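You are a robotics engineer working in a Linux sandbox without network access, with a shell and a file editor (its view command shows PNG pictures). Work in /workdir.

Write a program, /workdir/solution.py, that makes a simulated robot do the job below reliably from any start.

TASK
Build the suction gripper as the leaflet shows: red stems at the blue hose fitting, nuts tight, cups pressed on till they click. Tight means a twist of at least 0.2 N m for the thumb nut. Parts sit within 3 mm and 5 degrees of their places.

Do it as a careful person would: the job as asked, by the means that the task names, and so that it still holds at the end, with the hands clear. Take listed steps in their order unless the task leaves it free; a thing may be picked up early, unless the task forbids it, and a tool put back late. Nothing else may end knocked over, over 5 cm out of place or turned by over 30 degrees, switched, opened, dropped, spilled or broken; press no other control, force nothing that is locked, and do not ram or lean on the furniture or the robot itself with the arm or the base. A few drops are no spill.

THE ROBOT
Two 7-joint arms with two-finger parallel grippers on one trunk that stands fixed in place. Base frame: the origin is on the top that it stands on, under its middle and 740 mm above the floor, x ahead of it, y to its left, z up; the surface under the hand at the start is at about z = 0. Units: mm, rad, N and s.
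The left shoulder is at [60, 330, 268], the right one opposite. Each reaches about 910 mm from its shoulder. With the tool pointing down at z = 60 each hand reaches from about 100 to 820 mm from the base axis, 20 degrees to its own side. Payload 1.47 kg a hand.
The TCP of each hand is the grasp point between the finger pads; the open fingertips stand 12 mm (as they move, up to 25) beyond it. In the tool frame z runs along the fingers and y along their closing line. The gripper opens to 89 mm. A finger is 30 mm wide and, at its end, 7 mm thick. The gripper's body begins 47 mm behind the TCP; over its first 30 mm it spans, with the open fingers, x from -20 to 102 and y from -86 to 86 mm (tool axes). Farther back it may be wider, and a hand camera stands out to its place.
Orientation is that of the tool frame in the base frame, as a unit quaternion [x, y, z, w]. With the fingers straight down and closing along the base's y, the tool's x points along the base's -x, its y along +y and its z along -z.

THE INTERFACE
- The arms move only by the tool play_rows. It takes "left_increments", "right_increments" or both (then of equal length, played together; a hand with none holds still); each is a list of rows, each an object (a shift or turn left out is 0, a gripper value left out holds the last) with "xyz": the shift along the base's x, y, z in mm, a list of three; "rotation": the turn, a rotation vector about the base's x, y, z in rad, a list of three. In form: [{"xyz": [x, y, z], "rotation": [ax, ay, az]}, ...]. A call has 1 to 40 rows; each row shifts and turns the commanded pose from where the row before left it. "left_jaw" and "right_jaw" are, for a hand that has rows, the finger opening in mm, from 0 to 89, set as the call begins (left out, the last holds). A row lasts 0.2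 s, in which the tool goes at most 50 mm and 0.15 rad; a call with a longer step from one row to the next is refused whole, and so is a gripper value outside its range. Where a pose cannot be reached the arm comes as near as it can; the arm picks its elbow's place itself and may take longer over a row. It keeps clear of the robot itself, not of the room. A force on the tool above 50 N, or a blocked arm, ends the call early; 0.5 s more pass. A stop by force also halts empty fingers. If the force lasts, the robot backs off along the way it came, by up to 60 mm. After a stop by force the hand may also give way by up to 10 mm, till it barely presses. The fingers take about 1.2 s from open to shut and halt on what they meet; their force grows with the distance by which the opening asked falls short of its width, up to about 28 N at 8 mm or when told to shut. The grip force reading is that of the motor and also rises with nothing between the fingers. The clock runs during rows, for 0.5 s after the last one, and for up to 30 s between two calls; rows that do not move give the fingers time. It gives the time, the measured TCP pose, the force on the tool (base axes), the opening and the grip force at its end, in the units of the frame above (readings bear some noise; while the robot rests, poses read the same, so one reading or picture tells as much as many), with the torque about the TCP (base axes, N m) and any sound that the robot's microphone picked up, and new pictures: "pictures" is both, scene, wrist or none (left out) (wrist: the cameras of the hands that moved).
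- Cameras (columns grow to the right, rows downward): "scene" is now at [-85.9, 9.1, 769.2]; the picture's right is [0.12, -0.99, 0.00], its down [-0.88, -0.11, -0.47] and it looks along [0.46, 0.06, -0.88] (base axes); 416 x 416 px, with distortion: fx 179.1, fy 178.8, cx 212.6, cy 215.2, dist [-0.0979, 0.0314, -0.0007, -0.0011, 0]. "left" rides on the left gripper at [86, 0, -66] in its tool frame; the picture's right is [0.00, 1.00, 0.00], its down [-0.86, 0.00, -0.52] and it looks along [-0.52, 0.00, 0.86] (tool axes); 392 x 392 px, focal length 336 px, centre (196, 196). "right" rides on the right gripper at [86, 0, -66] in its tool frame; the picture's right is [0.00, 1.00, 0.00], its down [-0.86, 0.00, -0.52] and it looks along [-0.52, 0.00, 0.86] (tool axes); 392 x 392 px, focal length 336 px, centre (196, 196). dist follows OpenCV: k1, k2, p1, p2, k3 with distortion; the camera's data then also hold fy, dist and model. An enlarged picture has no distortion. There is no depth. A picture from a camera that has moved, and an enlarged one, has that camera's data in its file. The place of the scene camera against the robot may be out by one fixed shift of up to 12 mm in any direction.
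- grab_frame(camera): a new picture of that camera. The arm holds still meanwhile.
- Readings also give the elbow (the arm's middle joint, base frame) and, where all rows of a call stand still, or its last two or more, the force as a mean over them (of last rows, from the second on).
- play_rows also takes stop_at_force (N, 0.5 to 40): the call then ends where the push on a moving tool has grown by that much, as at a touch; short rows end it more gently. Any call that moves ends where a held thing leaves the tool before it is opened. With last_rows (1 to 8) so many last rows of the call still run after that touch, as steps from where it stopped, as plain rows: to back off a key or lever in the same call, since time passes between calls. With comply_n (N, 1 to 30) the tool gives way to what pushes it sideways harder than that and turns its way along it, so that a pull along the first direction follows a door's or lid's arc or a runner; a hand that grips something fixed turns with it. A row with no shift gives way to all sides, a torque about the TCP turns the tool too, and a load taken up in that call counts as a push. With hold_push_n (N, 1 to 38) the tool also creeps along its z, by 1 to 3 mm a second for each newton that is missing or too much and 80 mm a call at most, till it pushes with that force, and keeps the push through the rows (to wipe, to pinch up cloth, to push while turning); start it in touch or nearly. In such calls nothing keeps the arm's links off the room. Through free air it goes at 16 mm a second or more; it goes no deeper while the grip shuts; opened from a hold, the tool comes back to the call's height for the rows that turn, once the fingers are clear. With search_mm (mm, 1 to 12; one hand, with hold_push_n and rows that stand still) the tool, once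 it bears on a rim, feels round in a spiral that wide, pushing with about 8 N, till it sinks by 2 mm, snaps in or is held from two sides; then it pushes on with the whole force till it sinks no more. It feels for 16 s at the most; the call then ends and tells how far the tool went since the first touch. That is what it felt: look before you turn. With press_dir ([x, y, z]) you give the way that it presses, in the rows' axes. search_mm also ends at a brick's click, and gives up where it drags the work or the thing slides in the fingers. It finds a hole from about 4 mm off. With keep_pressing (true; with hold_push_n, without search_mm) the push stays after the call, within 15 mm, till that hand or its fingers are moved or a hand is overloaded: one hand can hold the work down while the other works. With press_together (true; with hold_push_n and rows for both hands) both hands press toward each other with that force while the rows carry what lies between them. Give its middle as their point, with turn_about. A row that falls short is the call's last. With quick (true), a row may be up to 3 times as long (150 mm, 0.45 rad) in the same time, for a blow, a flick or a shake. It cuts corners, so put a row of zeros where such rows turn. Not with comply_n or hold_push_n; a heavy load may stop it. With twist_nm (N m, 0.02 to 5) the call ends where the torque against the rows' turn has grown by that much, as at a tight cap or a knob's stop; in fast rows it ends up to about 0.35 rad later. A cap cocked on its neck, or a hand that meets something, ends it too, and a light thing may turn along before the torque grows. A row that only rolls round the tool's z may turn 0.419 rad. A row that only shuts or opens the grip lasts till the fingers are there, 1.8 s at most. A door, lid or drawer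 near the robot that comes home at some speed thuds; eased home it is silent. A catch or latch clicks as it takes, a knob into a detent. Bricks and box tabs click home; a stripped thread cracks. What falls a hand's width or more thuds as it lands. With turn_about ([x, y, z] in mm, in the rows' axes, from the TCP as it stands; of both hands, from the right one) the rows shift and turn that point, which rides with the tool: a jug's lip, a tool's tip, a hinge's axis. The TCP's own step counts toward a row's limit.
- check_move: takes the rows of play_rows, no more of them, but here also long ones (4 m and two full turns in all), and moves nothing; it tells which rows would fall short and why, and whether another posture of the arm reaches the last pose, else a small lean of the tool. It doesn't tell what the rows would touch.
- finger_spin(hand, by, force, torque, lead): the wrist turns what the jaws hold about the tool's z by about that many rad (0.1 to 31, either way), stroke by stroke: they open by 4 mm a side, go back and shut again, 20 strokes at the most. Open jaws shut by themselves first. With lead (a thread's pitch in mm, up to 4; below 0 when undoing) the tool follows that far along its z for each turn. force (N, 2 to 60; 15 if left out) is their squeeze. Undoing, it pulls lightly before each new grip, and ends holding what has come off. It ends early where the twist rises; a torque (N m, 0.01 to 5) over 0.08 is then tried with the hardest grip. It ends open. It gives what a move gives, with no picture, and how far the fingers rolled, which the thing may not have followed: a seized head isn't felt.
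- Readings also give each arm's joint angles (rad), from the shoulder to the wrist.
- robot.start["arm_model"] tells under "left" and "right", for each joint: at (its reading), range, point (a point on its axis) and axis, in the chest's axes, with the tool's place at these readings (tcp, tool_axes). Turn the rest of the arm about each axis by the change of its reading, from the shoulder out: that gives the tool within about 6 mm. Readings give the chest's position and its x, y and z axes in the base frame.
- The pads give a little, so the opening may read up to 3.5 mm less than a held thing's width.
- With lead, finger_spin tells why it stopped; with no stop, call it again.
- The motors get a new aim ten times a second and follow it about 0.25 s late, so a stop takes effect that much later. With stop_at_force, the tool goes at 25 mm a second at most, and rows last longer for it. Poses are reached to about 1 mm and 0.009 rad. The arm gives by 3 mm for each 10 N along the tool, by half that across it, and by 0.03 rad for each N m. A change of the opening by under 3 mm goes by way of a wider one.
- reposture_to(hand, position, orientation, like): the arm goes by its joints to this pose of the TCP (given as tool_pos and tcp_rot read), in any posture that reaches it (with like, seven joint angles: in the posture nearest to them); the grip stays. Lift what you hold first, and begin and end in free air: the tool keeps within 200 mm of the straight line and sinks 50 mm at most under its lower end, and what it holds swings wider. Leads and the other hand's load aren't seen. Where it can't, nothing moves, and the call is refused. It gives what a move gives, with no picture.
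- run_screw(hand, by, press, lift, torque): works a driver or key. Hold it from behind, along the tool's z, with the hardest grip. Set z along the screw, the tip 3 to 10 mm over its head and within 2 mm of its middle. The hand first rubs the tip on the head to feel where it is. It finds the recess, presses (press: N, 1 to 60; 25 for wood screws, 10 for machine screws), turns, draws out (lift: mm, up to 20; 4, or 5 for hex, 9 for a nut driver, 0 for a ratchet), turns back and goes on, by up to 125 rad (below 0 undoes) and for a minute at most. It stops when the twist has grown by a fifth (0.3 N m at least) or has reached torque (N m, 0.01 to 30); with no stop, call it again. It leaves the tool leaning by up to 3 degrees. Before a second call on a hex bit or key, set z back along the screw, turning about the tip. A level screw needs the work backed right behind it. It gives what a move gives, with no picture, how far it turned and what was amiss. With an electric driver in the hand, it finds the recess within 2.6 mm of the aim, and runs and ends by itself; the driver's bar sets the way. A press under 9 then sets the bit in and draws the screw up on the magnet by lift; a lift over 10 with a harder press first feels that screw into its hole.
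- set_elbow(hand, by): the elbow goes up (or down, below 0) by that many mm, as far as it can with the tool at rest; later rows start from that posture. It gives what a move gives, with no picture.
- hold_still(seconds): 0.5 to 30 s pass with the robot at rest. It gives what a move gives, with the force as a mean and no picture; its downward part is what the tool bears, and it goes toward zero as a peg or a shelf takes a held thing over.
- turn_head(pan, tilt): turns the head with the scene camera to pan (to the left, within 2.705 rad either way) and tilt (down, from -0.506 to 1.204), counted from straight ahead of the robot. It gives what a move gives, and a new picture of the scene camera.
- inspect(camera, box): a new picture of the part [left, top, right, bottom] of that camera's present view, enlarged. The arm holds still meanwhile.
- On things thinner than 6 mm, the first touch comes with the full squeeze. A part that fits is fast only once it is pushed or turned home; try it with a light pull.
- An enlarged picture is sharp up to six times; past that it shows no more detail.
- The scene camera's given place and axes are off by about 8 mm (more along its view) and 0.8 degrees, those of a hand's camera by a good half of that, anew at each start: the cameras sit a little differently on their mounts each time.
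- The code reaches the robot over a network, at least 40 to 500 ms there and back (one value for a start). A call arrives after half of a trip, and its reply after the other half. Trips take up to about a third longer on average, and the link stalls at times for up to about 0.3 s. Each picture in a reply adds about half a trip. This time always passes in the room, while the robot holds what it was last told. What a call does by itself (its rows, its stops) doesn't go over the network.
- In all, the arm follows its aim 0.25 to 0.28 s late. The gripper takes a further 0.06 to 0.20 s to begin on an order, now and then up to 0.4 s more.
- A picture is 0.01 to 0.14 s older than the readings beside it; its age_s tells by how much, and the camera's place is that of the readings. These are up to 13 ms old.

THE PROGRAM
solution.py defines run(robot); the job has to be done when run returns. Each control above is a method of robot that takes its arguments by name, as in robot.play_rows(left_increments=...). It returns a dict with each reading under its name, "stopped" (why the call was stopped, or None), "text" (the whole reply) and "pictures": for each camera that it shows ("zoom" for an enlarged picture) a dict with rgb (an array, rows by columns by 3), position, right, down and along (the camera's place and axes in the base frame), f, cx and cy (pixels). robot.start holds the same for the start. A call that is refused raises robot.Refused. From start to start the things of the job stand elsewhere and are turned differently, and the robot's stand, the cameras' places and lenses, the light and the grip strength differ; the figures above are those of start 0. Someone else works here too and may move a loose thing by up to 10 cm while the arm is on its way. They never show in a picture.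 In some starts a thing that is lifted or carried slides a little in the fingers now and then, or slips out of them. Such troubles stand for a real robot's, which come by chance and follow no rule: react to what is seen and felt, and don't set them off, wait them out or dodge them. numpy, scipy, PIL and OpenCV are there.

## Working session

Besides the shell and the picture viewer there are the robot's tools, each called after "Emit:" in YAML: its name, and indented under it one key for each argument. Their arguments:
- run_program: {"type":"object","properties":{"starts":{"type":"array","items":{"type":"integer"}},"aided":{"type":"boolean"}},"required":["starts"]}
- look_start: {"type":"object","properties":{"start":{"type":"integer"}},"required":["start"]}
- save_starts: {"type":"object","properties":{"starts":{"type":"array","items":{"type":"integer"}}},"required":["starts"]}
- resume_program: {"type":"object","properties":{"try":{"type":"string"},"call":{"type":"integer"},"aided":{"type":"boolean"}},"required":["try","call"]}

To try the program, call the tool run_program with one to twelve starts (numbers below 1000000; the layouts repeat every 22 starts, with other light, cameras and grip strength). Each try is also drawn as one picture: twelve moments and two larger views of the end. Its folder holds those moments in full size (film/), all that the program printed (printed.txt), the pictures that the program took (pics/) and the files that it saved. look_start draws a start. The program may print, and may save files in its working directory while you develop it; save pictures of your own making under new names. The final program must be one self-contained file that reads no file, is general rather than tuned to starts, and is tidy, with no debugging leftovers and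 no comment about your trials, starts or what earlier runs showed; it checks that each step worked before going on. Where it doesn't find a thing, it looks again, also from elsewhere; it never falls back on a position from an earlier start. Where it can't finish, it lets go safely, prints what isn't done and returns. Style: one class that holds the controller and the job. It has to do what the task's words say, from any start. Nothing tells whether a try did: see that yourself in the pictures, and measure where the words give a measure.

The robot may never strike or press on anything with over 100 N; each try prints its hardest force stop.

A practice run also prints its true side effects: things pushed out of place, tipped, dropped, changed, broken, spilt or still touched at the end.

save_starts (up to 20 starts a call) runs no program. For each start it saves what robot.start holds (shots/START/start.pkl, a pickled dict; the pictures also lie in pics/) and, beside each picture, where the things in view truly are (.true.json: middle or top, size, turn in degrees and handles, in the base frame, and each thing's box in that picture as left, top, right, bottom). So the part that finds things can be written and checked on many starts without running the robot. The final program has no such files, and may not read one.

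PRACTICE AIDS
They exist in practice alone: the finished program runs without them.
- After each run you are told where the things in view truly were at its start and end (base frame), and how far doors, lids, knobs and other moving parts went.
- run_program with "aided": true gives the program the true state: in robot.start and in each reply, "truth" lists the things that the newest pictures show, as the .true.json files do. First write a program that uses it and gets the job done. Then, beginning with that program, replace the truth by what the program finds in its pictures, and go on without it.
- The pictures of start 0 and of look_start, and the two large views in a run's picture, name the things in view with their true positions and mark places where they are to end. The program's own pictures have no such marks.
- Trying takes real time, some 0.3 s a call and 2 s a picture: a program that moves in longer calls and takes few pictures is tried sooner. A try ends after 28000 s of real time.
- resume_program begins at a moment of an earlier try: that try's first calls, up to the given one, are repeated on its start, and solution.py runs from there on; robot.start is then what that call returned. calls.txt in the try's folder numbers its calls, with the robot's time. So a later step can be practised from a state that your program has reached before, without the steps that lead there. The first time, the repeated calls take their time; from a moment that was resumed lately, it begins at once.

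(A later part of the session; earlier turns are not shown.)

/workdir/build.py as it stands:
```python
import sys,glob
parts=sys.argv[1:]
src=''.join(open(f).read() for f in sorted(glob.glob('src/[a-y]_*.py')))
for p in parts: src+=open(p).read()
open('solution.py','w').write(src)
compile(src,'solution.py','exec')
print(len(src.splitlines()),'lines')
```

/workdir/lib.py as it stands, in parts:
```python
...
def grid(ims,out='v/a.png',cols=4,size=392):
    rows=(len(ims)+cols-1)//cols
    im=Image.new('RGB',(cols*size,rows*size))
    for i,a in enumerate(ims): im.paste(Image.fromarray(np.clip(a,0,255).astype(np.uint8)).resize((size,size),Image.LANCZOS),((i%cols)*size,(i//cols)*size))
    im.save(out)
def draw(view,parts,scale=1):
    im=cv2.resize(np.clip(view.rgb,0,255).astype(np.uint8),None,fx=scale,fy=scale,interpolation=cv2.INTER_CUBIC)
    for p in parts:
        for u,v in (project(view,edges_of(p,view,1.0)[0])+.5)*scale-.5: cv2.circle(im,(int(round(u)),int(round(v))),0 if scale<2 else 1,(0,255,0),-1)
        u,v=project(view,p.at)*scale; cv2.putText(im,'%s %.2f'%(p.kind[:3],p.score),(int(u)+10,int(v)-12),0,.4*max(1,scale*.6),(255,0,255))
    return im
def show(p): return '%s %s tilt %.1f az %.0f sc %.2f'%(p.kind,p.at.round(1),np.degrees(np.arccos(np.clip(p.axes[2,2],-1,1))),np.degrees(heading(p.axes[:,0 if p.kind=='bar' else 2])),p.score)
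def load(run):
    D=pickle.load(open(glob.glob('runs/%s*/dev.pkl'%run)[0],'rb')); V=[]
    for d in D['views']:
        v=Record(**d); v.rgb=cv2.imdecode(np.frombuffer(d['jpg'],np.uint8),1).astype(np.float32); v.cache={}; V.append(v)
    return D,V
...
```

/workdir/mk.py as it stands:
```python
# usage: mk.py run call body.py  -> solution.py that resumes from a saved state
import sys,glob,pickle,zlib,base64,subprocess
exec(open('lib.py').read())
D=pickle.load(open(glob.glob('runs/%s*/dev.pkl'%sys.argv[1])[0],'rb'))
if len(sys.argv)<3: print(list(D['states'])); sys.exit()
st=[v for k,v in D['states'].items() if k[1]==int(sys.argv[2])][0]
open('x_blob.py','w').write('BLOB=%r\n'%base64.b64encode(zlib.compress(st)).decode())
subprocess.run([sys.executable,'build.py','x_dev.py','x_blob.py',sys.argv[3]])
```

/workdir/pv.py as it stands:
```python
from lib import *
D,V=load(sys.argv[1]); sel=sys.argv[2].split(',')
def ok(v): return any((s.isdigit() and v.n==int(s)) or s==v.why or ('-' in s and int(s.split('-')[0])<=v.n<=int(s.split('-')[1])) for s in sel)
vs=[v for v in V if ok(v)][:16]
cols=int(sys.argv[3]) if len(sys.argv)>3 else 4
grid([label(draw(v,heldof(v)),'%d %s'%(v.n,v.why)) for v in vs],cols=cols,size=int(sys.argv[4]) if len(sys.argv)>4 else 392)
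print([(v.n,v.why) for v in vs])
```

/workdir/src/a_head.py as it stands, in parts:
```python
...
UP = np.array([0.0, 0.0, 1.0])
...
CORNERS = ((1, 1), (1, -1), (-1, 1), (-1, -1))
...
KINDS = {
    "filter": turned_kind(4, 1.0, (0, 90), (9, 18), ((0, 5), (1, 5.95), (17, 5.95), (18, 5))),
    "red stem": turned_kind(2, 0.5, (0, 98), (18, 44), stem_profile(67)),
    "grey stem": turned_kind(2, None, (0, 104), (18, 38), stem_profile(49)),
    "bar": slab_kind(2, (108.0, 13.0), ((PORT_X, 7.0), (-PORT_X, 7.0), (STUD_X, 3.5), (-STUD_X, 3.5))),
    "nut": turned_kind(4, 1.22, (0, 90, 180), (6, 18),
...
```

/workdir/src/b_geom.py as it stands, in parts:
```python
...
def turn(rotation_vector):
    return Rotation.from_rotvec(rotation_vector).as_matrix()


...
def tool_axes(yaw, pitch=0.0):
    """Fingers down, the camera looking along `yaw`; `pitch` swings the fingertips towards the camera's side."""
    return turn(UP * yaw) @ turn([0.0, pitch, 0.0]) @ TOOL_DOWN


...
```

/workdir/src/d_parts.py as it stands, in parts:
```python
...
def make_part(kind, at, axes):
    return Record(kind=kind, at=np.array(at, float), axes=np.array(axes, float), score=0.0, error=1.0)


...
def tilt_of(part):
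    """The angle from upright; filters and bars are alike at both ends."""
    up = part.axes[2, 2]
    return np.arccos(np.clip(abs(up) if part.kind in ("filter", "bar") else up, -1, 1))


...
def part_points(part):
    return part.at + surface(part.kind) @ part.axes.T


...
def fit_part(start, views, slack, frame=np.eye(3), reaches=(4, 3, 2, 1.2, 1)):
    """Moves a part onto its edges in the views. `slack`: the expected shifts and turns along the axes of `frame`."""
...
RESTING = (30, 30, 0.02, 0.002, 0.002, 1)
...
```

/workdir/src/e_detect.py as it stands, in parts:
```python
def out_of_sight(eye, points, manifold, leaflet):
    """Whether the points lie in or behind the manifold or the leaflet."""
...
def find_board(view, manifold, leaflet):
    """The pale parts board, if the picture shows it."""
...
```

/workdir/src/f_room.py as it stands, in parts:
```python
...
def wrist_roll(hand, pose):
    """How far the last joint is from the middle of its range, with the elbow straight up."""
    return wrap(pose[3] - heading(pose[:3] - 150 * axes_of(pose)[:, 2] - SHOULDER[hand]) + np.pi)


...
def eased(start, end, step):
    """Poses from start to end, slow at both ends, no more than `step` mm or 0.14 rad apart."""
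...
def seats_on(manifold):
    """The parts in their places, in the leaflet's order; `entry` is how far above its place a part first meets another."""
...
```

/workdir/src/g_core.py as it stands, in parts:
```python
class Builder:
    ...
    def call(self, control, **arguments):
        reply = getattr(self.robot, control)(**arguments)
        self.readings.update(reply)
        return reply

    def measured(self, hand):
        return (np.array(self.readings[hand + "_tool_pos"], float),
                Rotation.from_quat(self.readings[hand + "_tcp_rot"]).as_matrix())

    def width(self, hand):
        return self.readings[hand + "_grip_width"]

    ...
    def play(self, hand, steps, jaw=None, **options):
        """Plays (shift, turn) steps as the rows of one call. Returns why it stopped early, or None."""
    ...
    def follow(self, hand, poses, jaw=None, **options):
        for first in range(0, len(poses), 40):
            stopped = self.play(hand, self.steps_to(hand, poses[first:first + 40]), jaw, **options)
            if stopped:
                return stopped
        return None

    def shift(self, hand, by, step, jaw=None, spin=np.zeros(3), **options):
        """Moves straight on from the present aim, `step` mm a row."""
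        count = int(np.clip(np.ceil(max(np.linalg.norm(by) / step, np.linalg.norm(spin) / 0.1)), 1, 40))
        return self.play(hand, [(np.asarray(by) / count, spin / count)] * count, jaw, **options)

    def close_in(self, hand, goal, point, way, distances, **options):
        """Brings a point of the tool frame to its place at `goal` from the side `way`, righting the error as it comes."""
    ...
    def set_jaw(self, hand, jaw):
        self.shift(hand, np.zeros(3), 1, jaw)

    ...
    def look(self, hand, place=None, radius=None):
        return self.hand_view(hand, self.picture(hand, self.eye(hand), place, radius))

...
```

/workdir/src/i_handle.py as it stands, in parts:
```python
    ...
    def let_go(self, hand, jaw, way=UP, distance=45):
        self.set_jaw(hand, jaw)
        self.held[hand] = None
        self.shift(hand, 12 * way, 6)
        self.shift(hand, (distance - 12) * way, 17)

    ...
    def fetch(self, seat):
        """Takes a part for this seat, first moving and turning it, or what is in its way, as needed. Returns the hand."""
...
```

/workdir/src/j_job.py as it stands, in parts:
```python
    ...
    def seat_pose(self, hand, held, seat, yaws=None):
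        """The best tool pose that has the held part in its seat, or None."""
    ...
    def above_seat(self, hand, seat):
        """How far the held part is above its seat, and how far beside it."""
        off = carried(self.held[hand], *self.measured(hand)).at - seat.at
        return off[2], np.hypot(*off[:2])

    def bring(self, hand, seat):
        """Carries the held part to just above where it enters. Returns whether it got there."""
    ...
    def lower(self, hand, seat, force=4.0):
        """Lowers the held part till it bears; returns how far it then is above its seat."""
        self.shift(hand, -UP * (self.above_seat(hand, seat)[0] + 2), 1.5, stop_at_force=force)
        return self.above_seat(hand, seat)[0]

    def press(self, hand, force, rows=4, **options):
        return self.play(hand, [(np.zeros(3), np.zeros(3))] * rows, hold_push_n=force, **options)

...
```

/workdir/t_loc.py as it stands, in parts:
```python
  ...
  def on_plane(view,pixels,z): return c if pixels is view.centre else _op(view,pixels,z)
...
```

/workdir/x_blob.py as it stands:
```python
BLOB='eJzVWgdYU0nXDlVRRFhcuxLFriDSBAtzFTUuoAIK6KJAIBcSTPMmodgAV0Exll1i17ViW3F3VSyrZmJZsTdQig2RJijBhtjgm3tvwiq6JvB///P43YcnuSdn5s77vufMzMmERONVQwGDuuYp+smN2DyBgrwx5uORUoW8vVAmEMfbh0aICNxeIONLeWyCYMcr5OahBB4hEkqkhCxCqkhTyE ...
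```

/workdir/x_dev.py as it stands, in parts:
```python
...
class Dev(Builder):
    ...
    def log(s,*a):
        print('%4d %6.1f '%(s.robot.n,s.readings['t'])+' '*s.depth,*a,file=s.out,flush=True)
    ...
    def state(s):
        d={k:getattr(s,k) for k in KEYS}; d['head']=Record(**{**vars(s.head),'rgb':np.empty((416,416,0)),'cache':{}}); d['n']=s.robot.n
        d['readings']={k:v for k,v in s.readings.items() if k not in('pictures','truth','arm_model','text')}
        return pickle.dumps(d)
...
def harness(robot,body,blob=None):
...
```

View /workdir/v/a.png

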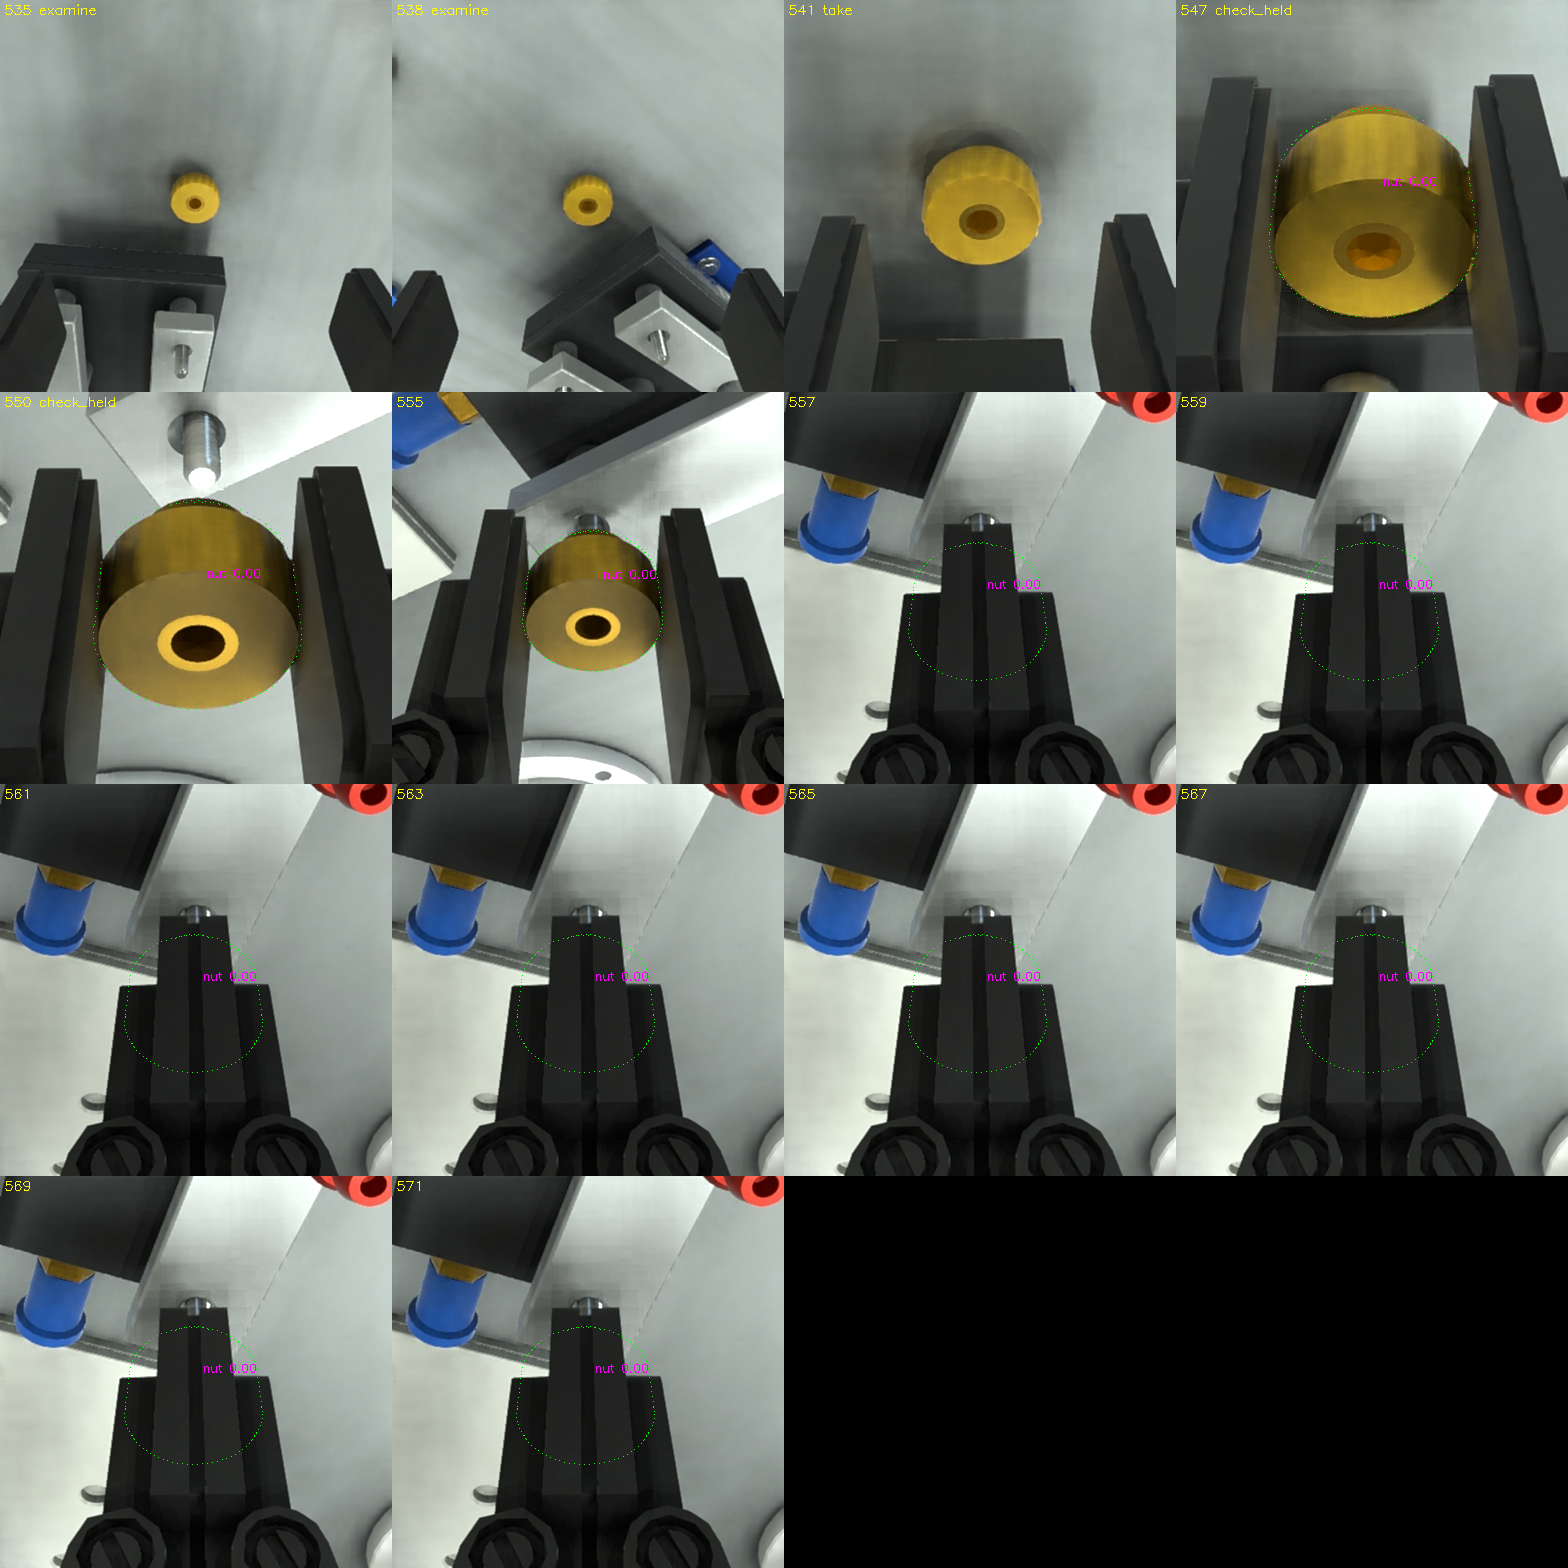

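```bash
cd /workdir && python - <<'EOF'
import pickle
s=pickle.load(open('shots/0/start.pkl','rb'))
for h in ('left','right'):
    m=s['arm_model'][h]
    print(h,[j['range'] for j in (m['joints'] if isinstance(m,dict) and 'joints' in m else [])] or str(m)[:600])
EOF
cat > x_b.py <<'EOF'
def run(robot):
    def body(b):
        seats=seats_on(b.manifold)
        for n in b.fitted: b.fitted[n]=seats[n]
        seat=seats[10]; hand='left'; held=b.held[hand]
        def st(t):
            b.look(hand,seat.at+UP*10,40)
            T=[o for o in b.readings.get('truth',[]) if o['name']=='thumb nut']
            T=min(T,key=lambda o:np.linalg.norm(seat.at-o['centre'])) if T else None
            b.log(t,'j7',b.readings[hand+'_joint angles'][6],'yaw %.2f'%b.pose(hand)[3],b.measured(hand)[0],'w',b.width(hand),T and {k:v for k,v in T.items() if k not in('name','box','size')})
        def spin(angle,**o):
            n=int(np.ceil(abs(angle)/0.14)); at,ax=b.aim[hand]; c=at+ax@held.at
            pts=[c+turn(UP*angle*k/n)@(at-c) for k in range(n+1)]
            return b.play(hand,[(q-p,UP*angle/n) for p,q in zip(pts,pts[1:])],**o)
        st('start')
        spin(2.2-wrist_roll(hand,b.pose(hand))); st('wound')
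        p=b.pose(hand); pose=b.seat_pose(hand,held,seat,[p[3]]); b.log(pose)
        if pose is None: pose=np.r_[seat.at - tool_axes(p[3],0) @ held.at, p[3], 0]
        b.close_in(hand, pose, held.at+[0,0,9], UP, seat.entry + np.array([2.5, 1.5]), stop_at_force=5)
        b.log('lower',b.lower(hand,seat,3)); st('low')
        b.press(hand,4); st('press')
        for k in range(3):
            spin(-1.5,hold_push_n=4,twist_nm=0.15); st('spin')
        b.set_jaw(hand,35); st('open')
        at,ax=b.measured(hand)
        pose=np.r_[seat.at[:2],at[2],b.pose(hand)[3]+2.2,0]
        b.shift(hand,np.r_[seat.at[:2]-at[:2],0],3)
        b.follow(hand,eased(b.pose(hand),pose,30)); b.close_in(hand,pose,np.array([0,0,22.]),UP,[0,0]); st('centred')
        b.states[('centred',b.robot.n)]=b.state()
        for k in range(7):
            r=b.call('finger_spin',hand=hand,by=12.5 if k else 2.5,lead=1.0,torque=0.3)
            b.aim[hand]=b.measured(hand); st('fs')
            if r['stopped']: break
        b.states[('end',b.robot.n)]=b.state()
    harness(robot,body,BLOB)
EOF
python mk.py 012 553 x_b.py
```

```text
left {'at': [-0.92258, -0.15324, 0.66811, 1.96192, 0.09809, 1.30202, 2.85553], 'range': [[-3.05433, 3.05433], [-2.02458, 2.05949], [-3.05433, 3.05433], [-0.05236, 3.15905], [-3.05433, 3.05433], [-1.65806, 3.10669], [-3.05433, 3.05433]], 'point': [[60.0, 330.0, 0.0], [60.0, 330.0, 0.0], [33.0, 294.3, 289.6], [83.5, 307.2, 295.9], [422.0, 398.9, 279.2], [422.0, 398.9, 279.2], [494.9, 420.4, 182.1]], 'axis': [[0.0, 0.0, -1.0], [-0.7972, 0.6037, 0.0], [0.0922, 0.1217, -0.9883], [-0.2561, 0.962, 0.0946], [-0.9247, -0.2723, 0.2659], [-0.2825, 0.9593, 0.0001], [0.0004, 0.0, 1.0]], 'slides': [False, False,
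right {'at': [0.63513, -0.15725, 0.06807, 1.99648, 0.01117, 1.30219, -2.44259], 'range': [[-3.05433, 3.05433], [-2.02458, 2.05949], [-3.05433, 3.05433], [-0.05236, 3.15905], [-3.05433, 3.05433], [-1.65806, 3.10669], [-3.05433, 3.05433]], 'point': [[60.0, -330.0, 0.0], [60.0, -330.0, 0.0], [23.0, -357.2, 289.4], [62.6, -323.7, 297.6], [330.5, -97.2, 281.4], [330.5, -97.2, 281.4], [388.6, -48.3, 184.4]], 'axis': [[0.0, 0.0, 1.0], [-0.5933, 0.805, 0.0], [-0.1261, -0.093, 0.9877], [-0.6459, 0.7633, -0.0107], [0.7378, 0.6206, -0.2654], [-0.6437, 0.7653, 0.0001], [-0.0001, 0.0, -1.0]], 'slides': [False, F
1772 lines
```

Emit:
resume_program:
  try: "012_start0"
  call: 553
  aided: true

```text
start 0: the program ran to its end; ended at 1064 s after 30 calls; force stops 0; side effects: none; picture: runs/013_start0/film.png
truly, at the start (base frame, mm): long stem middle [293.0, -268.0, 34.0], turned -106.0 degrees; long stem middle [338.0, -53.0, 34.0], turned 18.0 degrees; short stem middle [453.0, -208.0, 25.0], turned -21.0 degrees; short stem middle [476.0, -324.0, 25.0], turned 97.0 degrees; clamp bar middle [435.0, 354.0, 5.0], turned -100.0 degrees; clamp bar middle [407.0, -180.0, 5.0], turned -90.0 degrees; thumb nut middle [270.0, -47.0, 9.0], turned -45.0 degrees; thumb nut middle [291.0, -165.0, 9.0], turned -174.0 degrees; thumb nut middle [203.0, -161.0, 9.0], turned -67.0 degrees; suction cup middle [456.0, 315.0, 13.0], turned -63.0 degrees; thumb nut middle [215.0, -360.0, 9.0], turned -101.0 degrees; suction cup middle [398.0, 303.0, 13.0], turned -29.0 degrees; leaflet middle [602.0, 30.0, 133.0], turned -84.0 degrees; steel parts dish middle [637.0, 540.0, 21.0], turned -90.0 degrees; parts board middle [292.0, 375.0, 9.0], turned -90.0 degrees
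truly, at the end (base frame, mm): long stem middle [332.0, 126.0, 82.0], turned -77.0 degrees; long stem middle [272.0, 127.0, 82.0], turned 49.0 degrees; short stem middle [272.0, 55.0, 73.0], turned 24.0 degrees; short stem middle [332.0, 54.0, 73.0], turned 157.0 degrees; clamp bar middle [332.0, 90.0, 67.0], turned -91.0 degrees; clamp bar middle [272.0, 91.0, 67.0], turned 90.0 degrees; thumb nut middle [272.0, 184.0, 81.0], turned 13.0 degrees; thumb nut middle [291.0, -165.0, 9.0], turned -174.0 degrees; suction cup middle [317.0, 437.0, 23.0], turned 101.0 degrees; thumb nut middle [203.0, -161.0, 9.0], turned -67.0 degrees; suction cup middle [424.0, 89.0, 13.0], turned -108.0 degrees; thumb nut middle [215.0, -360.0, 9.0], turned -101.0 degrees; suction cup middle [424.0, -91.0, 13.0], turned -74.0 degrees; parts board middle [292.0, 375.0, 9.0], turned -90.0 degrees; leaflet middle [602.0, 30.0, 133.0], turned -84.0 degrees; rusty roller middle [294.0, -825.0, 28.0], turned 0.0 degrees
fitted 10 real 333
```

```bash
cd /workdir && cat runs/013_start0/log.txt | cut -c1-420
```

```text
 554  880.2  start j7 0.716 yaw -3.67 [277.2 182.5 117.8] w 25.1 {'centre': [273.0, 185.0, 95.0], 'yaw': 15.0, 'tilt': 1, 'foot_top_z': [86.0, 104.0]}
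 556  884.2  wound j7 2.548 yaw -1.54 [271.2 189.9 119.1] w 25.1 {'centre': [271.0, 186.0, 96.0], 'yaw': 137.0, 'tilt': 1, 'foot_top_z': [87.0, 106.0]}
 556  884.2  [271.56 190.83 103.93  -1.54   0.  ]
 559  887.6    > play_rows {'stop_at_force': 3} | stopped in row 4 (left hand): the force on the tool changed by as much as was asked | F [-0.6, -0.3, -0.3] M [-0.02, 0.0, -0.02] w 25.1 z 115.2
 559  887.6  lower 11.278404118648268
 560  887.6  low j7 2.545 yaw -1.54 [271.8 190.1 115.2] w 25.1 {'centre': [272.0, 186.0, 92.0], 'yaw': 136.0, 'tilt': 1, 'foot_top_z': [83.0, 102.0]}
 561  889.2    > play_rows {'hold_push_n': 4} |  | F [-1.0, -2.5, 3.3] M [-0.13, 0.08, 0.0] w 25.1 z 114.8
 562  889.2  press j7 2.541 yaw -1.55 [272.1 189.9 114.8] w 25.1 {'centre': [272.0, 185.0, 92.0], 'yaw': 136.0, 'tilt': 1, 'foot_top_z': [83.0, 101.0]}
 563  892.3    > play_rows {'hold_push_n': 4, 'twist_nm': 0.15} |  | F [-1.8, -2.8, 2.2] M [-0.08, 0.08, 0.02] w 25.1 z 114.0
 564  892.3  spin j7 1.278 yaw -3.04 [277.2 185.  114. ] w 25.1 {'centre': [273.0, 184.0, 92.0], 'yaw': 51.0, 'tilt': 1, 'foot_top_z': [82.0, 101.0]}
 565  895.3    > play_rows {'hold_push_n': 4, 'twist_nm': 0.15} |  | F [-2.7, 4.3, 4.8] M [0.11, 0.02, -0.01] w 25.1 z 110.0
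 566  895.3  spin j7 -0.017 yaw -4.54 [272.9 179.4 110. ] w 25.1 {'centre': [272.0, 184.0, 87.0], 'yaw': -35.0, 'tilt': 0, 'foot_top_z': [78.0, 96.0]}
 567  898.4    > play_rows {'hold_push_n': 4, 'twist_nm': 0.15} |  | F [0.8, -2.4, 3.0] M [0.02, 0.01, 0.04] w 25.1 z 109.5
 568  898.4  spin j7 -1.4 yaw -6.03 [267.6 182.9 109.5] w 25.1 {'centre': [272.0, 184.0, 87.0], 'yaw': -121.0, 'tilt': 0, 'foot_top_z': [78.0, 96.0]}
 570  899.8  open j7 -1.398 yaw -6.03 [266.1 182.8 108.2] w 35.1 {'centre': [272.0, 184.0, 87.0], 'yaw': -121.0, 'tilt': 0, 'foot_top_z': [78.0, 96.0]}
 575  907.2  centred j7 0.607 yaw -3.83 [272.  185.1 108.2] w 35.1 {'centre': [272.0, 184.0, 87.0], 'yaw': -121.0, 'tilt': 0, 'foot_top_z': [78.0, 96.0]}
 576  915.9    > finger_spin {'hand': 'left', 'by': 2.5, 'lead': 1.0, 'torque': 0.3} | fingers rolled: 2.496 strokes: 2 | F [0.0, 0.7, -0.2] M [-0.02, 0.03, 0.0] w 38.3 z 109.0
 577  915.9  fs j7 -1.693 yaw -6.33 [274.5 184.3 109. ] w 38.3 {'centre': [272.0, 184.0, 87.0], 'yaw': 97.0, 'tilt': 0, 'foot_top_z': [78.0, 96.0]}
 578  966.0    > finger_spin {'hand': 'left', 'by': 12.5, 'lead': 1.0, 'torque': 0.3} | fingers rolled: 12.497 strokes: 5 | F [0.6, -0.4, -0.6] M [-0.01, 0.01, 0.01] w 38.3 z 106.1
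 579  966.0  fs j7 -1.648 yaw -6.27 [271.6 184.2 106.1] w 38.3 {'centre': [272.0, 184.0, 85.0], 'yaw': 104.0, 'tilt': 0, 'foot_top_z': [76.0, 94.0]}
 580 1017.1    > finger_spin {'hand': 'left', 'by': 12.5, 'lead': 1.0, 'torque': 0.3} | fingers rolled: 12.497 strokes: 5 | F [-0.4, -0.1, 0.0] M [-0.01, -0.01, -0.01] w 38.3 z 103.9
 581 1017.1  fs j7 -1.59 yaw -6.20 [272.  183.8 103.9] w 38.3 {'centre': [272.0, 184.0, 83.0], 'yaw': 109.0, 'tilt': 0, 'foot_top_z': [74.0, 92.0]}
 582 1063.9    > finger_spin {'hand': 'left', 'by': 12.5, 'lead': 1.0, 'torque': 0.3} | fingers rolled: 7.557 strokes: 5 stopped: the twist at the wrist rose to the torque asked for | F [-0.2, 0.1, -0.4] M [-0.01, 0.02, -0.01] w 38.3 z 101.7
 583 1063.9  fs j7 -0.229 yaw -4.74 [272.1 183.9 101.7] w 38.3 {'centre': [272.0, 184.0, 81.0], 'yaw': 13.0, 'tilt': 0, 'foot_top_z': [72.0, 90.0]}
```

```bash
cd /workdir && cat > x_b.py <<'EOF'
def run(robot):
    def body(b):
        seats=seats_on(b.manifold)
        for n in b.fitted: b.fitted[n]=seats[n]
        seat=seats[10]; hand='left'; b.held[hand]=None
        def st(t,name='thumb nut'):
            b.look(hand,seat.at+UP*5,40)
            T=[o for o in b.readings.get('truth',[]) if o['name']==name]
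            T=min(T,key=lambda o:np.linalg.norm(seat.at-o['centre'])) if T else None
            b.log(t,'yaw %.3f'%b.pose(hand)[3],b.measured(hand)[0],'w',b.width(hand),'F',b.readings[hand+'_wrist_force'],'M',b.readings[hand+'_moment'],T and {k:v for k,v in T.items() if k not in('name','box','size')})
        b.set_jaw(hand,0); st('shut')
        for k in range(7):
            b.play(hand,[(np.zeros(3),-UP*0.015)]*2); st('turn')
        b.let_go(hand,36); b.fitted[10]=seat; b.look(hand,seat.at,50)
        seat=seats[14]
        hand=b.fetch(seat); b.bring(hand,seat)
        b.states[('cup',b.robot.n)]=b.state()
        b.log('lower',b.lower(hand,seat,3)); st('low','suction cup')
        for f in (6,10,15,20,25):
            b.press(hand,f); b.log(b.above_seat(hand,seat)); st('press','suction cup')
        b.let_go(hand,44); b.look(hand,seat.at,50)
        b.states[('end',b.robot.n)]=b.state()
    harness(robot,body,BLOB)
EOF
python mk.py 013 583 x_b.py
```

```text
1760 lines
```

Emit:
resume_program:
  try: "013_start0"
  call: 583
  aided: true

```text
start 0: the program ran to its end; ended at 1121 s after 57 calls; force stops 0; side effects: none; picture: runs/014_start0/film.png
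truly, at the start (base frame, mm): long stem middle [293.0, -268.0, 34.0], turned -106.0 degrees; long stem middle [338.0, -53.0, 34.0], turned 18.0 degrees; short stem middle [453.0, -208.0, 25.0], turned -21.0 degrees; short stem middle [476.0, -324.0, 25.0], turned 97.0 degrees; clamp bar middle [435.0, 354.0, 5.0], turned -100.0 degrees; clamp bar middle [407.0, -180.0, 5.0], turned -90.0 degrees; thumb nut middle [270.0, -47.0, 9.0], turned -45.0 degrees; thumb nut middle [291.0, -165.0, 9.0], turned -174.0 degrees; thumb nut middle [203.0, -161.0, 9.0], turned -67.0 degrees; suction cup middle [456.0, 315.0, 13.0], turned -63.0 degrees; thumb nut middle [215.0, -360.0, 9.0], turned -101.0 degrees; suction cup middle [398.0, 303.0, 13.0], turned -29.0 degrees; leaflet middle [602.0, 30.0, 133.0], turned -84.0 degrees; steel parts dish middle [637.0, 540.0, 21.0], turned -90.0 degrees; parts board middle [292.0, 375.0, 9.0], turned -90.0 degrees
truly, at the end (base frame, mm): long stem middle [332.0, 126.0, 82.0], turned -77.0 degrees; long stem middle [272.0, 127.0, 82.0], turned 49.0 degrees; short stem middle [272.0, 55.0, 73.0], turned 24.0 degrees; short stem middle [332.0, 53.0, 73.0], turned 157.0 degrees; clamp bar middle [332.0, 89.0, 67.0], turned -90.0 degrees; clamp bar middle [272.0, 91.0, 67.0], turned 90.0 degrees; thumb nut middle [272.0, 184.0, 81.0], turned 6.0 degrees; thumb nut middle [291.0, -165.0, 9.0], turned -174.0 degrees; thumb nut middle [203.0, -161.0, 9.0], turned -67.0 degrees; suction cup middle [332.0, 53.0, 101.0], turned -122.0 degrees; thumb nut middle [215.0, -360.0, 9.0], turned -101.0 degrees; suction cup middle [424.0, -91.0, 13.0], turned -74.0 degrees; leaflet middle [602.0, 30.0, 133.0], turned -84.0 degrees; parts board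 middle [292.0, 375.0, 9.0], turned -90.0 degrees; rusty roller middle [294.0, -825.0, 28.0], turned 0.0 degrees; rusty roller middle [360.0, -825.0, 28.0], turned 0.0 degrees
fitted 11 real 104
```

```bash
cd /workdir && cat runs/014_start0/log.txt | cut -c1-330; python pv.py 014 602-700 4 300
```

```text
 585 1065.5  shut yaw -4.738 [272.  184.1 101.5] w 25.2 F [0.0, 0.3, 1.6] M [0.06, -0.17, -0.12] {'centre': [272.0, 184.0, 81.0], 'yaw': 13.0, 'tilt': 0, 'foot_top_z': [72.0, 90.0]}
 587 1066.8  turn yaw -4.768 [271.9 184.1 101.5] w 25.2 F [-0.9, -0.8, -0.3] M [0.02, -0.05, 0.35] {'centre': [272.0, 184.0, 81.0], 'yaw': 13.0, 'tilt': 0, 'foot_top_z': [72.0, 90.0]}
 589 1068.0  turn yaw -4.798 [271.9 184.2 101.5] w 25.2 F [0.6, -0.7, -0.3] M [0.07, -0.01, 0.31] {'centre': [272.0, 184.0, 81.0], 'yaw': 12.0, 'tilt': 0, 'foot_top_z': [72.0, 90.0]}
 591 1069.2  turn yaw -4.828 [272.  184.1 101.4] w 25.2 F [-0.9, 0.2, -1.4] M [-0.03, -0.06, 0.38] {'centre': [272.0, 184.0, 81.0], 'yaw': 11.0, 'tilt': 0, 'foot_top_z': [72.0, 90.0]}
 593 1071.2  turn yaw -4.858 [271.9 184.1 101.4] w 25.2 F [2.2, -3.0, -4.2] M [0.09, 0.23, 0.3] {'centre': [272.0, 184.0, 81.0], 'yaw': 9.0, 'tilt': 0, 'foot_top_z': [72.0, 90.0]}
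 595 1072.5  turn yaw -4.888 [271.9 184.2 101.4] w 25.2 F [3.2, -1.6, -2.3] M [0.02, 0.04, 0.42] {'centre': [272.0, 184.0, 81.0], 'yaw': 8.0, 'tilt': 0, 'foot_top_z': [72.0, 90.0]}
 597 1073.9  turn yaw -4.918 [272.  184.3 101.4] w 25.2 F [1.4, -1.3, -1.8] M [0.1, -0.06, 0.31] {'centre': [272.0, 184.0, 81.0], 'yaw': 7.0, 'tilt': 0, 'foot_top_z': [72.0, 90.0]}
 599 1075.1  turn yaw -4.948 [272.  184.2 101.4] w 25.2 F [-0.6, 2.4, 0.0] M [0.0, 0.03, 0.45] {'centre': [272.0, 184.0, 81.0], 'yaw': 7.0, 'tilt': 0, 'foot_top_z': [72.0, 90.0]}
 609 1087.6  examine -> True left cup [423.7  89.2  13. ] T0 s0.97 true-err [-0.3  0.2  0. ] T0
 618 1098.5   check_held -> at [ 0.04 -0.02 23.29] axis [-0. -0. -1.] s0.83 true-err [0.3 0.2 0.4] T1
 618 1098.5  take -> True left pose [423.68  89.17  35.75   0.79   0.  ] jaw 49 cost 0.9 w 32.2
 621 1101.7   check_held -> at [-0.14 -0.02 23.43] axis [-0.01 -0.   -1.  ] s0.85 true-err [ 1.2  0.8 -0.6] T1
 624 1105.5  bring -> True [ 0.43  0.23 10.77]
 625 1108.1    > play_rows {'stop_at_force': 3} | heard: snap stopped in row 9 (left hand): the force on the tool changed by as much as was asked | F [0.2, 0.1, -0.6] M [0.02, -0.03, -0.02] w 32.2 z 124.4
 625 1108.1  lower -0.02472546886841087
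 626 1108.1  low yaw -5.757 [331.2  54.3 124.4] w 32.2 F [0.2, 0.1, -0.6] M [0.02, -0.03, -0.02] {'centre': [331.0, 54.0, 101.0], 'yaw': -123.0, 'tilt': 1, 'foot_top_z': [88.0, 115.0]}
 627 1109.7    > play_rows {'hold_push_n': 6} |  | F [0.7, 0.9, 5.8] M [0.11, 0.04, 0.02] w 32.2 z 124.4
 627 1109.7  (np.float64(-0.02457449997565675), np.float64(0.45129972257049794))
 628 1109.7  press yaw -5.755 [331.8  53.7 124.4] w 32.2 F [0.7, 0.9, 5.8] M [0.11, 0.04, 0.02] {'centre': [331.0, 53.0, 101.0], 'yaw': -123.0, 'tilt': 1, 'foot_top_z': [88.0, 115.0]}
 629 1111.4    > play_rows {'hold_push_n': 10} |  | F [-0.1, 0.6, 9.4] M [0.14, 0.08, 0.0] w 32.2 z 124.4
 629 1111.4  (np.float64(-0.02457449997565675), np.float64(0.7311615008639509))
 630 1111.4  press yaw -5.755 [332.   53.5 124.4] w 32.2 F [-0.1, 0.6, 9.4] M [0.14, 0.08, 0.0] {'centre': [331.0, 53.0, 101.0], 'yaw': -123.0, 'tilt': 1, 'foot_top_z': [88.0, 115.0]}
 631 1113.0    > play_rows {'hold_push_n': 15} |  | F [-0.8, 3.1, 15.3] M [0.21, 0.21, -0.04] w 32.2 z 124.4
 631 1113.0  (np.float64(-0.025246175221312228), np.float64(0.9936958579371833))
 632 1113.0  press yaw -5.755 [332.2  53.2 124.4] w 32.2 F [-0.8, 3.1, 15.3] M [0.21, 0.21, -0.04] {'centre': [331.0, 53.0, 101.0], 'yaw': -123.0, 'tilt': 1, 'foot_top_z': [88.0, 115.0]}
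 633 1114.7    > play_rows {'hold_push_n': 20} |  | F [-0.8, 5.2, 19.2] M [0.24, 0.23, -0.05] w 32.2 z 124.0
 633 1114.7  (np.float64(-0.425709989453253), np.float64(1.722296995423827))
 634 1114.7  press yaw -5.755 [332.4  52.5 124. ] w 32.2 F [-0.8, 5.2, 19.2] M [0.24, 0.23, -0.05] {'centre': [332.0, 52.0, 101.0], 'yaw': -122.0, 'tilt': 1, 'foot_top_z': [88.0, 114.0]}
 635 1116.3    > play_rows {'hold_push_n': 25} |  | F [-2.2, 5.3, 25.2] M [0.21, 0.2, -0.06] w 32.2 z 123.8
 635 1116.3  (np.float64(-0.6255591854995117), np.float64(2.2374191827195067))
 636 1116.3  press yaw -5.757 [332.9  52.3 123.8] w 32.2 F [-2.2, 5.3, 25.2] M [0.21, 0.2, -0.06] {'centre': [332.0, 52.0, 101.0], 'yaw': -122.0, 'tilt': 1, 'foot_top_z': [88.0, 114.0]}
[(603, ''), (606, 'examine'), (609, 'examine'), (612, 'take'), (618, 'check_held'), (621, 'check_held'), (626, ''), (628, ''), (630, ''), (632, ''), (634, ''), (636, ''), (640, '')]
```

View /workdir/v/a.png

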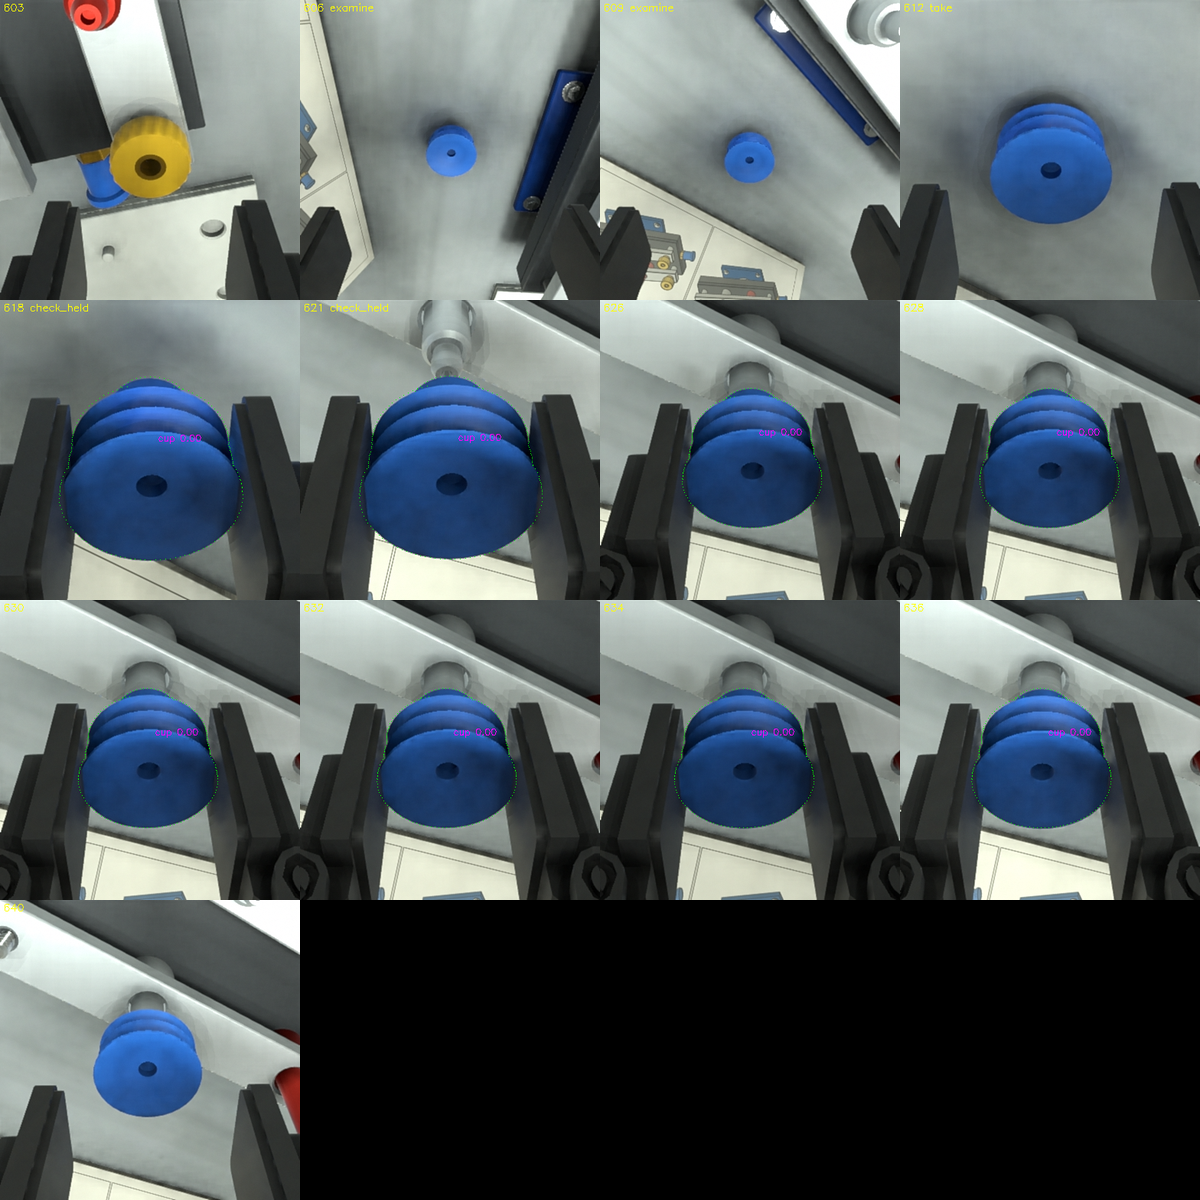

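```bash
cd /workdir && cat > t_seat.py <<'EOF'
from lib import *
for run in ('009','011','014'):
    D,V=load(run); seats=seats_on(D['m'])
    for v in V:
        if v.why=='is_seated' or (run=='014' and v.n in(603,640)):
            seat=min(seats[:4] if run=='009' and v.n<260 else seats[4:8] if run!='014' and v.n<440 else seats[8:10] if run=='011' else seats[10:],key=lambda s:np.linalg.norm((s.at-v.tool[0])[:2]))
            out=[]
            for dz in (0,3,6):
                s=make_part(seat.kind,seat.at+UP*dz,seat.axes)
                f=fit_part(s,[v],(1,1,0.3,0.03,0.03,0.02),reaches=(2.5,1.5,1))
                out.append('%s s%.2f T%.1f'%((f.at-s.at).round(1),f.score,np.degrees(tilt_of(f))))
            print(run,v.n,seat.kind,' | '.join(out))
EOF
python t_seat.py; cat t_board.py | head -30
```

```text
009 80 filter [ 0.  -0.1  0. ] s0.80 T0.2 | [ 0.1  0.2 -0. ] s0.70 T0.2 | [ 0.1  1.  -0. ] s0.60 T0.3
009 110 filter [-0.2  0.3  0. ] s0.80 T0.1 | [-0.1 -0.2 -0. ] s0.71 T0.2 | [ 0.1 -0.8 -0. ] s0.59 T0.2
009 226 filter [ 0.6 -0.1  0. ] s0.74 T0.1 | [ 0.  -0.2 -0. ] s0.64 T0.3 | [-0.4 -0.4 -0. ] s0.62 T0.1
009 287 grey stem [-0.1  0.2  0. ] s0.13 T0.6 | [ 0.2  0.3 -0. ] s0.13 T0.4 | [-0.1 -0.1 -0. ] s0.20 T0.2
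009 311 red stem [-0.1  0.5  0. ] s0.96 T0.2 | [ 0.8 -0.6 -0.1] s0.83 T0.3 | [ 1.  -0.8 -0.1] s0.59 T1.7
011 316 red stem [ 0.5  0.6 -0. ] s0.97 T0.3 | [ 1.2 -0.3 -0.1] s0.79 T0.2 | [ 1.2 -0.3 -0.1] s0.50 T1.6
011 345 red stem [ 0.6 -0.6 -0. ] s0.94 T0.1 | [ 1.4 -0.4 -0.1] s0.76 T1.0 | [ 1.2 -0.4 -0.1] s0.46 T1.4
011 375 grey stem [1.1 0.8 0. ] s0.91 T0.2 | [ 1.8 -0.2 -0.1] s0.75 T0.9 | [ 1.  -0.1 -0.1] s0.50 T1.6
011 410 grey stem [ 0.4 -0.6  0. ] s0.94 T0.2 | [ 0.7 -0.9 -0.1] s0.67 T0.1 | [ 0.2 -0.3 -0. ] s0.48 T0.3
011 437 red stem [-0.2  0.4 -0. ] s0.35 T0.5 | [-0.1  1.1 -0.1] s0.34 T1.0 | [-0.1  0.5 -0. ] s0.12 T0.3
011 532 bar [0.3 0.7 0. ] s0.83 T0.6 | [ 0.4 -0.1 -0.1] s0.72 T0.7 | [ 0.5 -0.6 -0.1] s0.63 T0.6
014 603 nut [ 0.3 -0.2 -0.1] s0.92 T0.5 | [ 0.  -1.6 -0.1] s0.66 T0.2 | [ 0.  -1.3 -0.1] s0.22 T0.2
014 640 cup [ 0.7 -0.6 -0.1] s0.95 T1.0 | [-0.5 -1.2 -0.2] s0.67 T0.7 | [-0.4 -1.2 -0.1] s0.38 T0.4
from lib import *
ims=[]
for st in (4,3,9,16):
  S=pickle.load(open('runs/007_start%s/survey.pkl'%st,'rb')); m=S['m']
  T={o['name']:o for l in S['log'] for o in l['truth'] or []}
  print(st,'truth',[(T[k]['centre'],T[k]['yaw'],T[k]['size']) for k in('parts board','leaflet') if k in T],m, 'leaflet',on_floor_plan(S['leaflet'],LEAFLET_DEPTH,0,0),np.degrees(S['leaflet'][2]))
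  best=None
  for l in S['log']:
    if l['tag']!='head': continue
    v=toview(l); t=time.time()
    r,p=find_board(v,on_plane(v,v.centre,10),190); print('   %.2f'%r,p[:2],'%.0f'%np.degrees(p[2]),end='')
    if best is None or r>best[0]: best=(r,p,v)
  print()
  ims.append(top_view(best[2],best[2].rgb,best[1],140,140,10,.7)[0])
grid(ims,cols=4,size=400)
```

```bash
cd /workdir && cat > t_seat.py <<'EOF'
from lib import *
for run in ('009','011','014'):
    D,V=load(run); seats=seats_on(D['m'])
    for v in V:
        if v.why=='is_seated' or (run=='014' and v.n in(603,640)):
            seat=min(seats[:4] if run=='009' and v.n<290 else seats[4:8] if run!='014' and v.n<420 else seats[8:10] if run=='011' else seats[10:],key=lambda s:np.linalg.norm((s.at-v.tool[0])[:2]))
            out=[]
            for dz in (0,-3,-7):
                s=make_part(seat.kind,seat.at+UP*dz,seat.axes)
                f=fit_part(s,[v],(0.5,0.5,4,0.03,0.03,0.02),reaches=(4,3,2,1.2,1))
                out.append('%s s%.2f T%.1f'%((f.at-s.at).round(1),f.score,np.degrees(tilt_of(f))))
            print(run,v.n,seat.kind,' | '.join(out))
EOF
python t_seat.py
cat > t_board.py <<'EOF'
from lib import *
D,V=load('009'); v=[v for v in V if v.n==50][0]
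x, y = KINDS["board"].half
rims = [((x / 2 - 4, 0), (i * x / 2, j * y), (0, 4 * j)) for i, j in CORNERS]
rims += [((0, y / 2 - 4), (i * x, j * y / 2), (4 * i, 0)) for i, j in CORNERS]
print(on_plane(v,v.centre,10), v.rgb.shape)
b=fit_part(make_part('board',[292,375,5],turn(UP*np.pi/2)),[v],RESTING,reaches=(7,5,3,2)); print(show(b), out_of_sight(v.at, part_points(b), D['m'], D['leaflet']).mean())
print(find_board(v,D['m'],D['leaflet']))
grid([draw(v,[b],2)],cols=1,size=700)
EOF
python t_board.py
```

```text
009 80 filter [0.  0.  0.1] s0.80 T0.2 | [ 0.  -0.1  2.9] s0.79 T0.2 | [ 0.  -0.2  6.7] s0.79 T0.1
009 110 filter [-0.1 -0.   0.6] s0.80 T0.2 | [-0.2  0.1  3.4] s0.80 T0.1 | [-0.2  0.1  7.2] s0.79 T0.1
009 226 filter [ 0.1 -0.2  1. ] s0.74 T0.2 | [ 0.1 -0.2  3.8] s0.74 T0.2 | [ 0.1 -0.1  1.8] s0.31 T0.1
009 287 filter [-0.  -0.2  0.1] s0.77 T0.3 | [-0.1 -0.2  2.9] s0.76 T0.2 | [-0.2 -0.2  6.7] s0.76 T0.1
009 311 red stem [0.1 0.3 0.4] s0.96 T0.3 | [0.1 0.3 3.3] s0.96 T0.3 | [0.1 0.3 7.2] s0.96 T0.3
011 316 red stem [0.5 0.6 0. ] s0.96 T0.3 | [0.5 0.6 3. ] s0.96 T0.3 | [0.5 0.7 6.8] s0.96 T0.2
011 345 red stem [ 0.3 -0.7 -0.5] s0.94 T0.3 | [ 0.3 -0.7  2.4] s0.94 T0.3 | [ 0.2 -0.7  6.3] s0.94 T0.3
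011 375 grey stem [1.1 0.7 0.1] s0.92 T0.2 | [1.1 0.8 3. ] s0.92 T0.2 | [0.5 0.6 4.8] s0.67 T2.3
011 410 grey stem [ 0.2 -0.3 -0.7] s0.93 T0.5 | [ 0.1 -0.3  2.2] s0.93 T0.5 | [ 0.1 -0.2  6. ] s0.91 T0.6
011 437 bar [-0.1 -0.1  0.6] s0.79 T0.5 | [-0.1 -0.1  3.3] s0.78 T0.3 | [-0.  -0.   3.4] s0.59 T1.3
011 532 bar [0.3 0.2 1.2] s0.82 T1.0 | [0.3 0.3 3.7] s0.82 T0.7 | [0.1 0.1 3.7] s0.61 T1.3
014 603 nut [ 0.3  0.2 -0.9] s0.95 T0.5 | [0.3 0.3 2. ] s0.95 T0.5 | [0.3 0.3 5.9] s0.95 T0.5
014 640 cup [ 0.8 -0.5 -0.3] s0.95 T1.0 | [ 0.8 -0.5  2.6] s0.95 T0.9 | [ 0.8 -0.5  6.5] s0.95 T0.9
[307.37  78.35  10.  ] (416, 416, 3)
board [290.3 377.    5. ] tilt 0.1 az -111 sc 0.75 0.0
None
```

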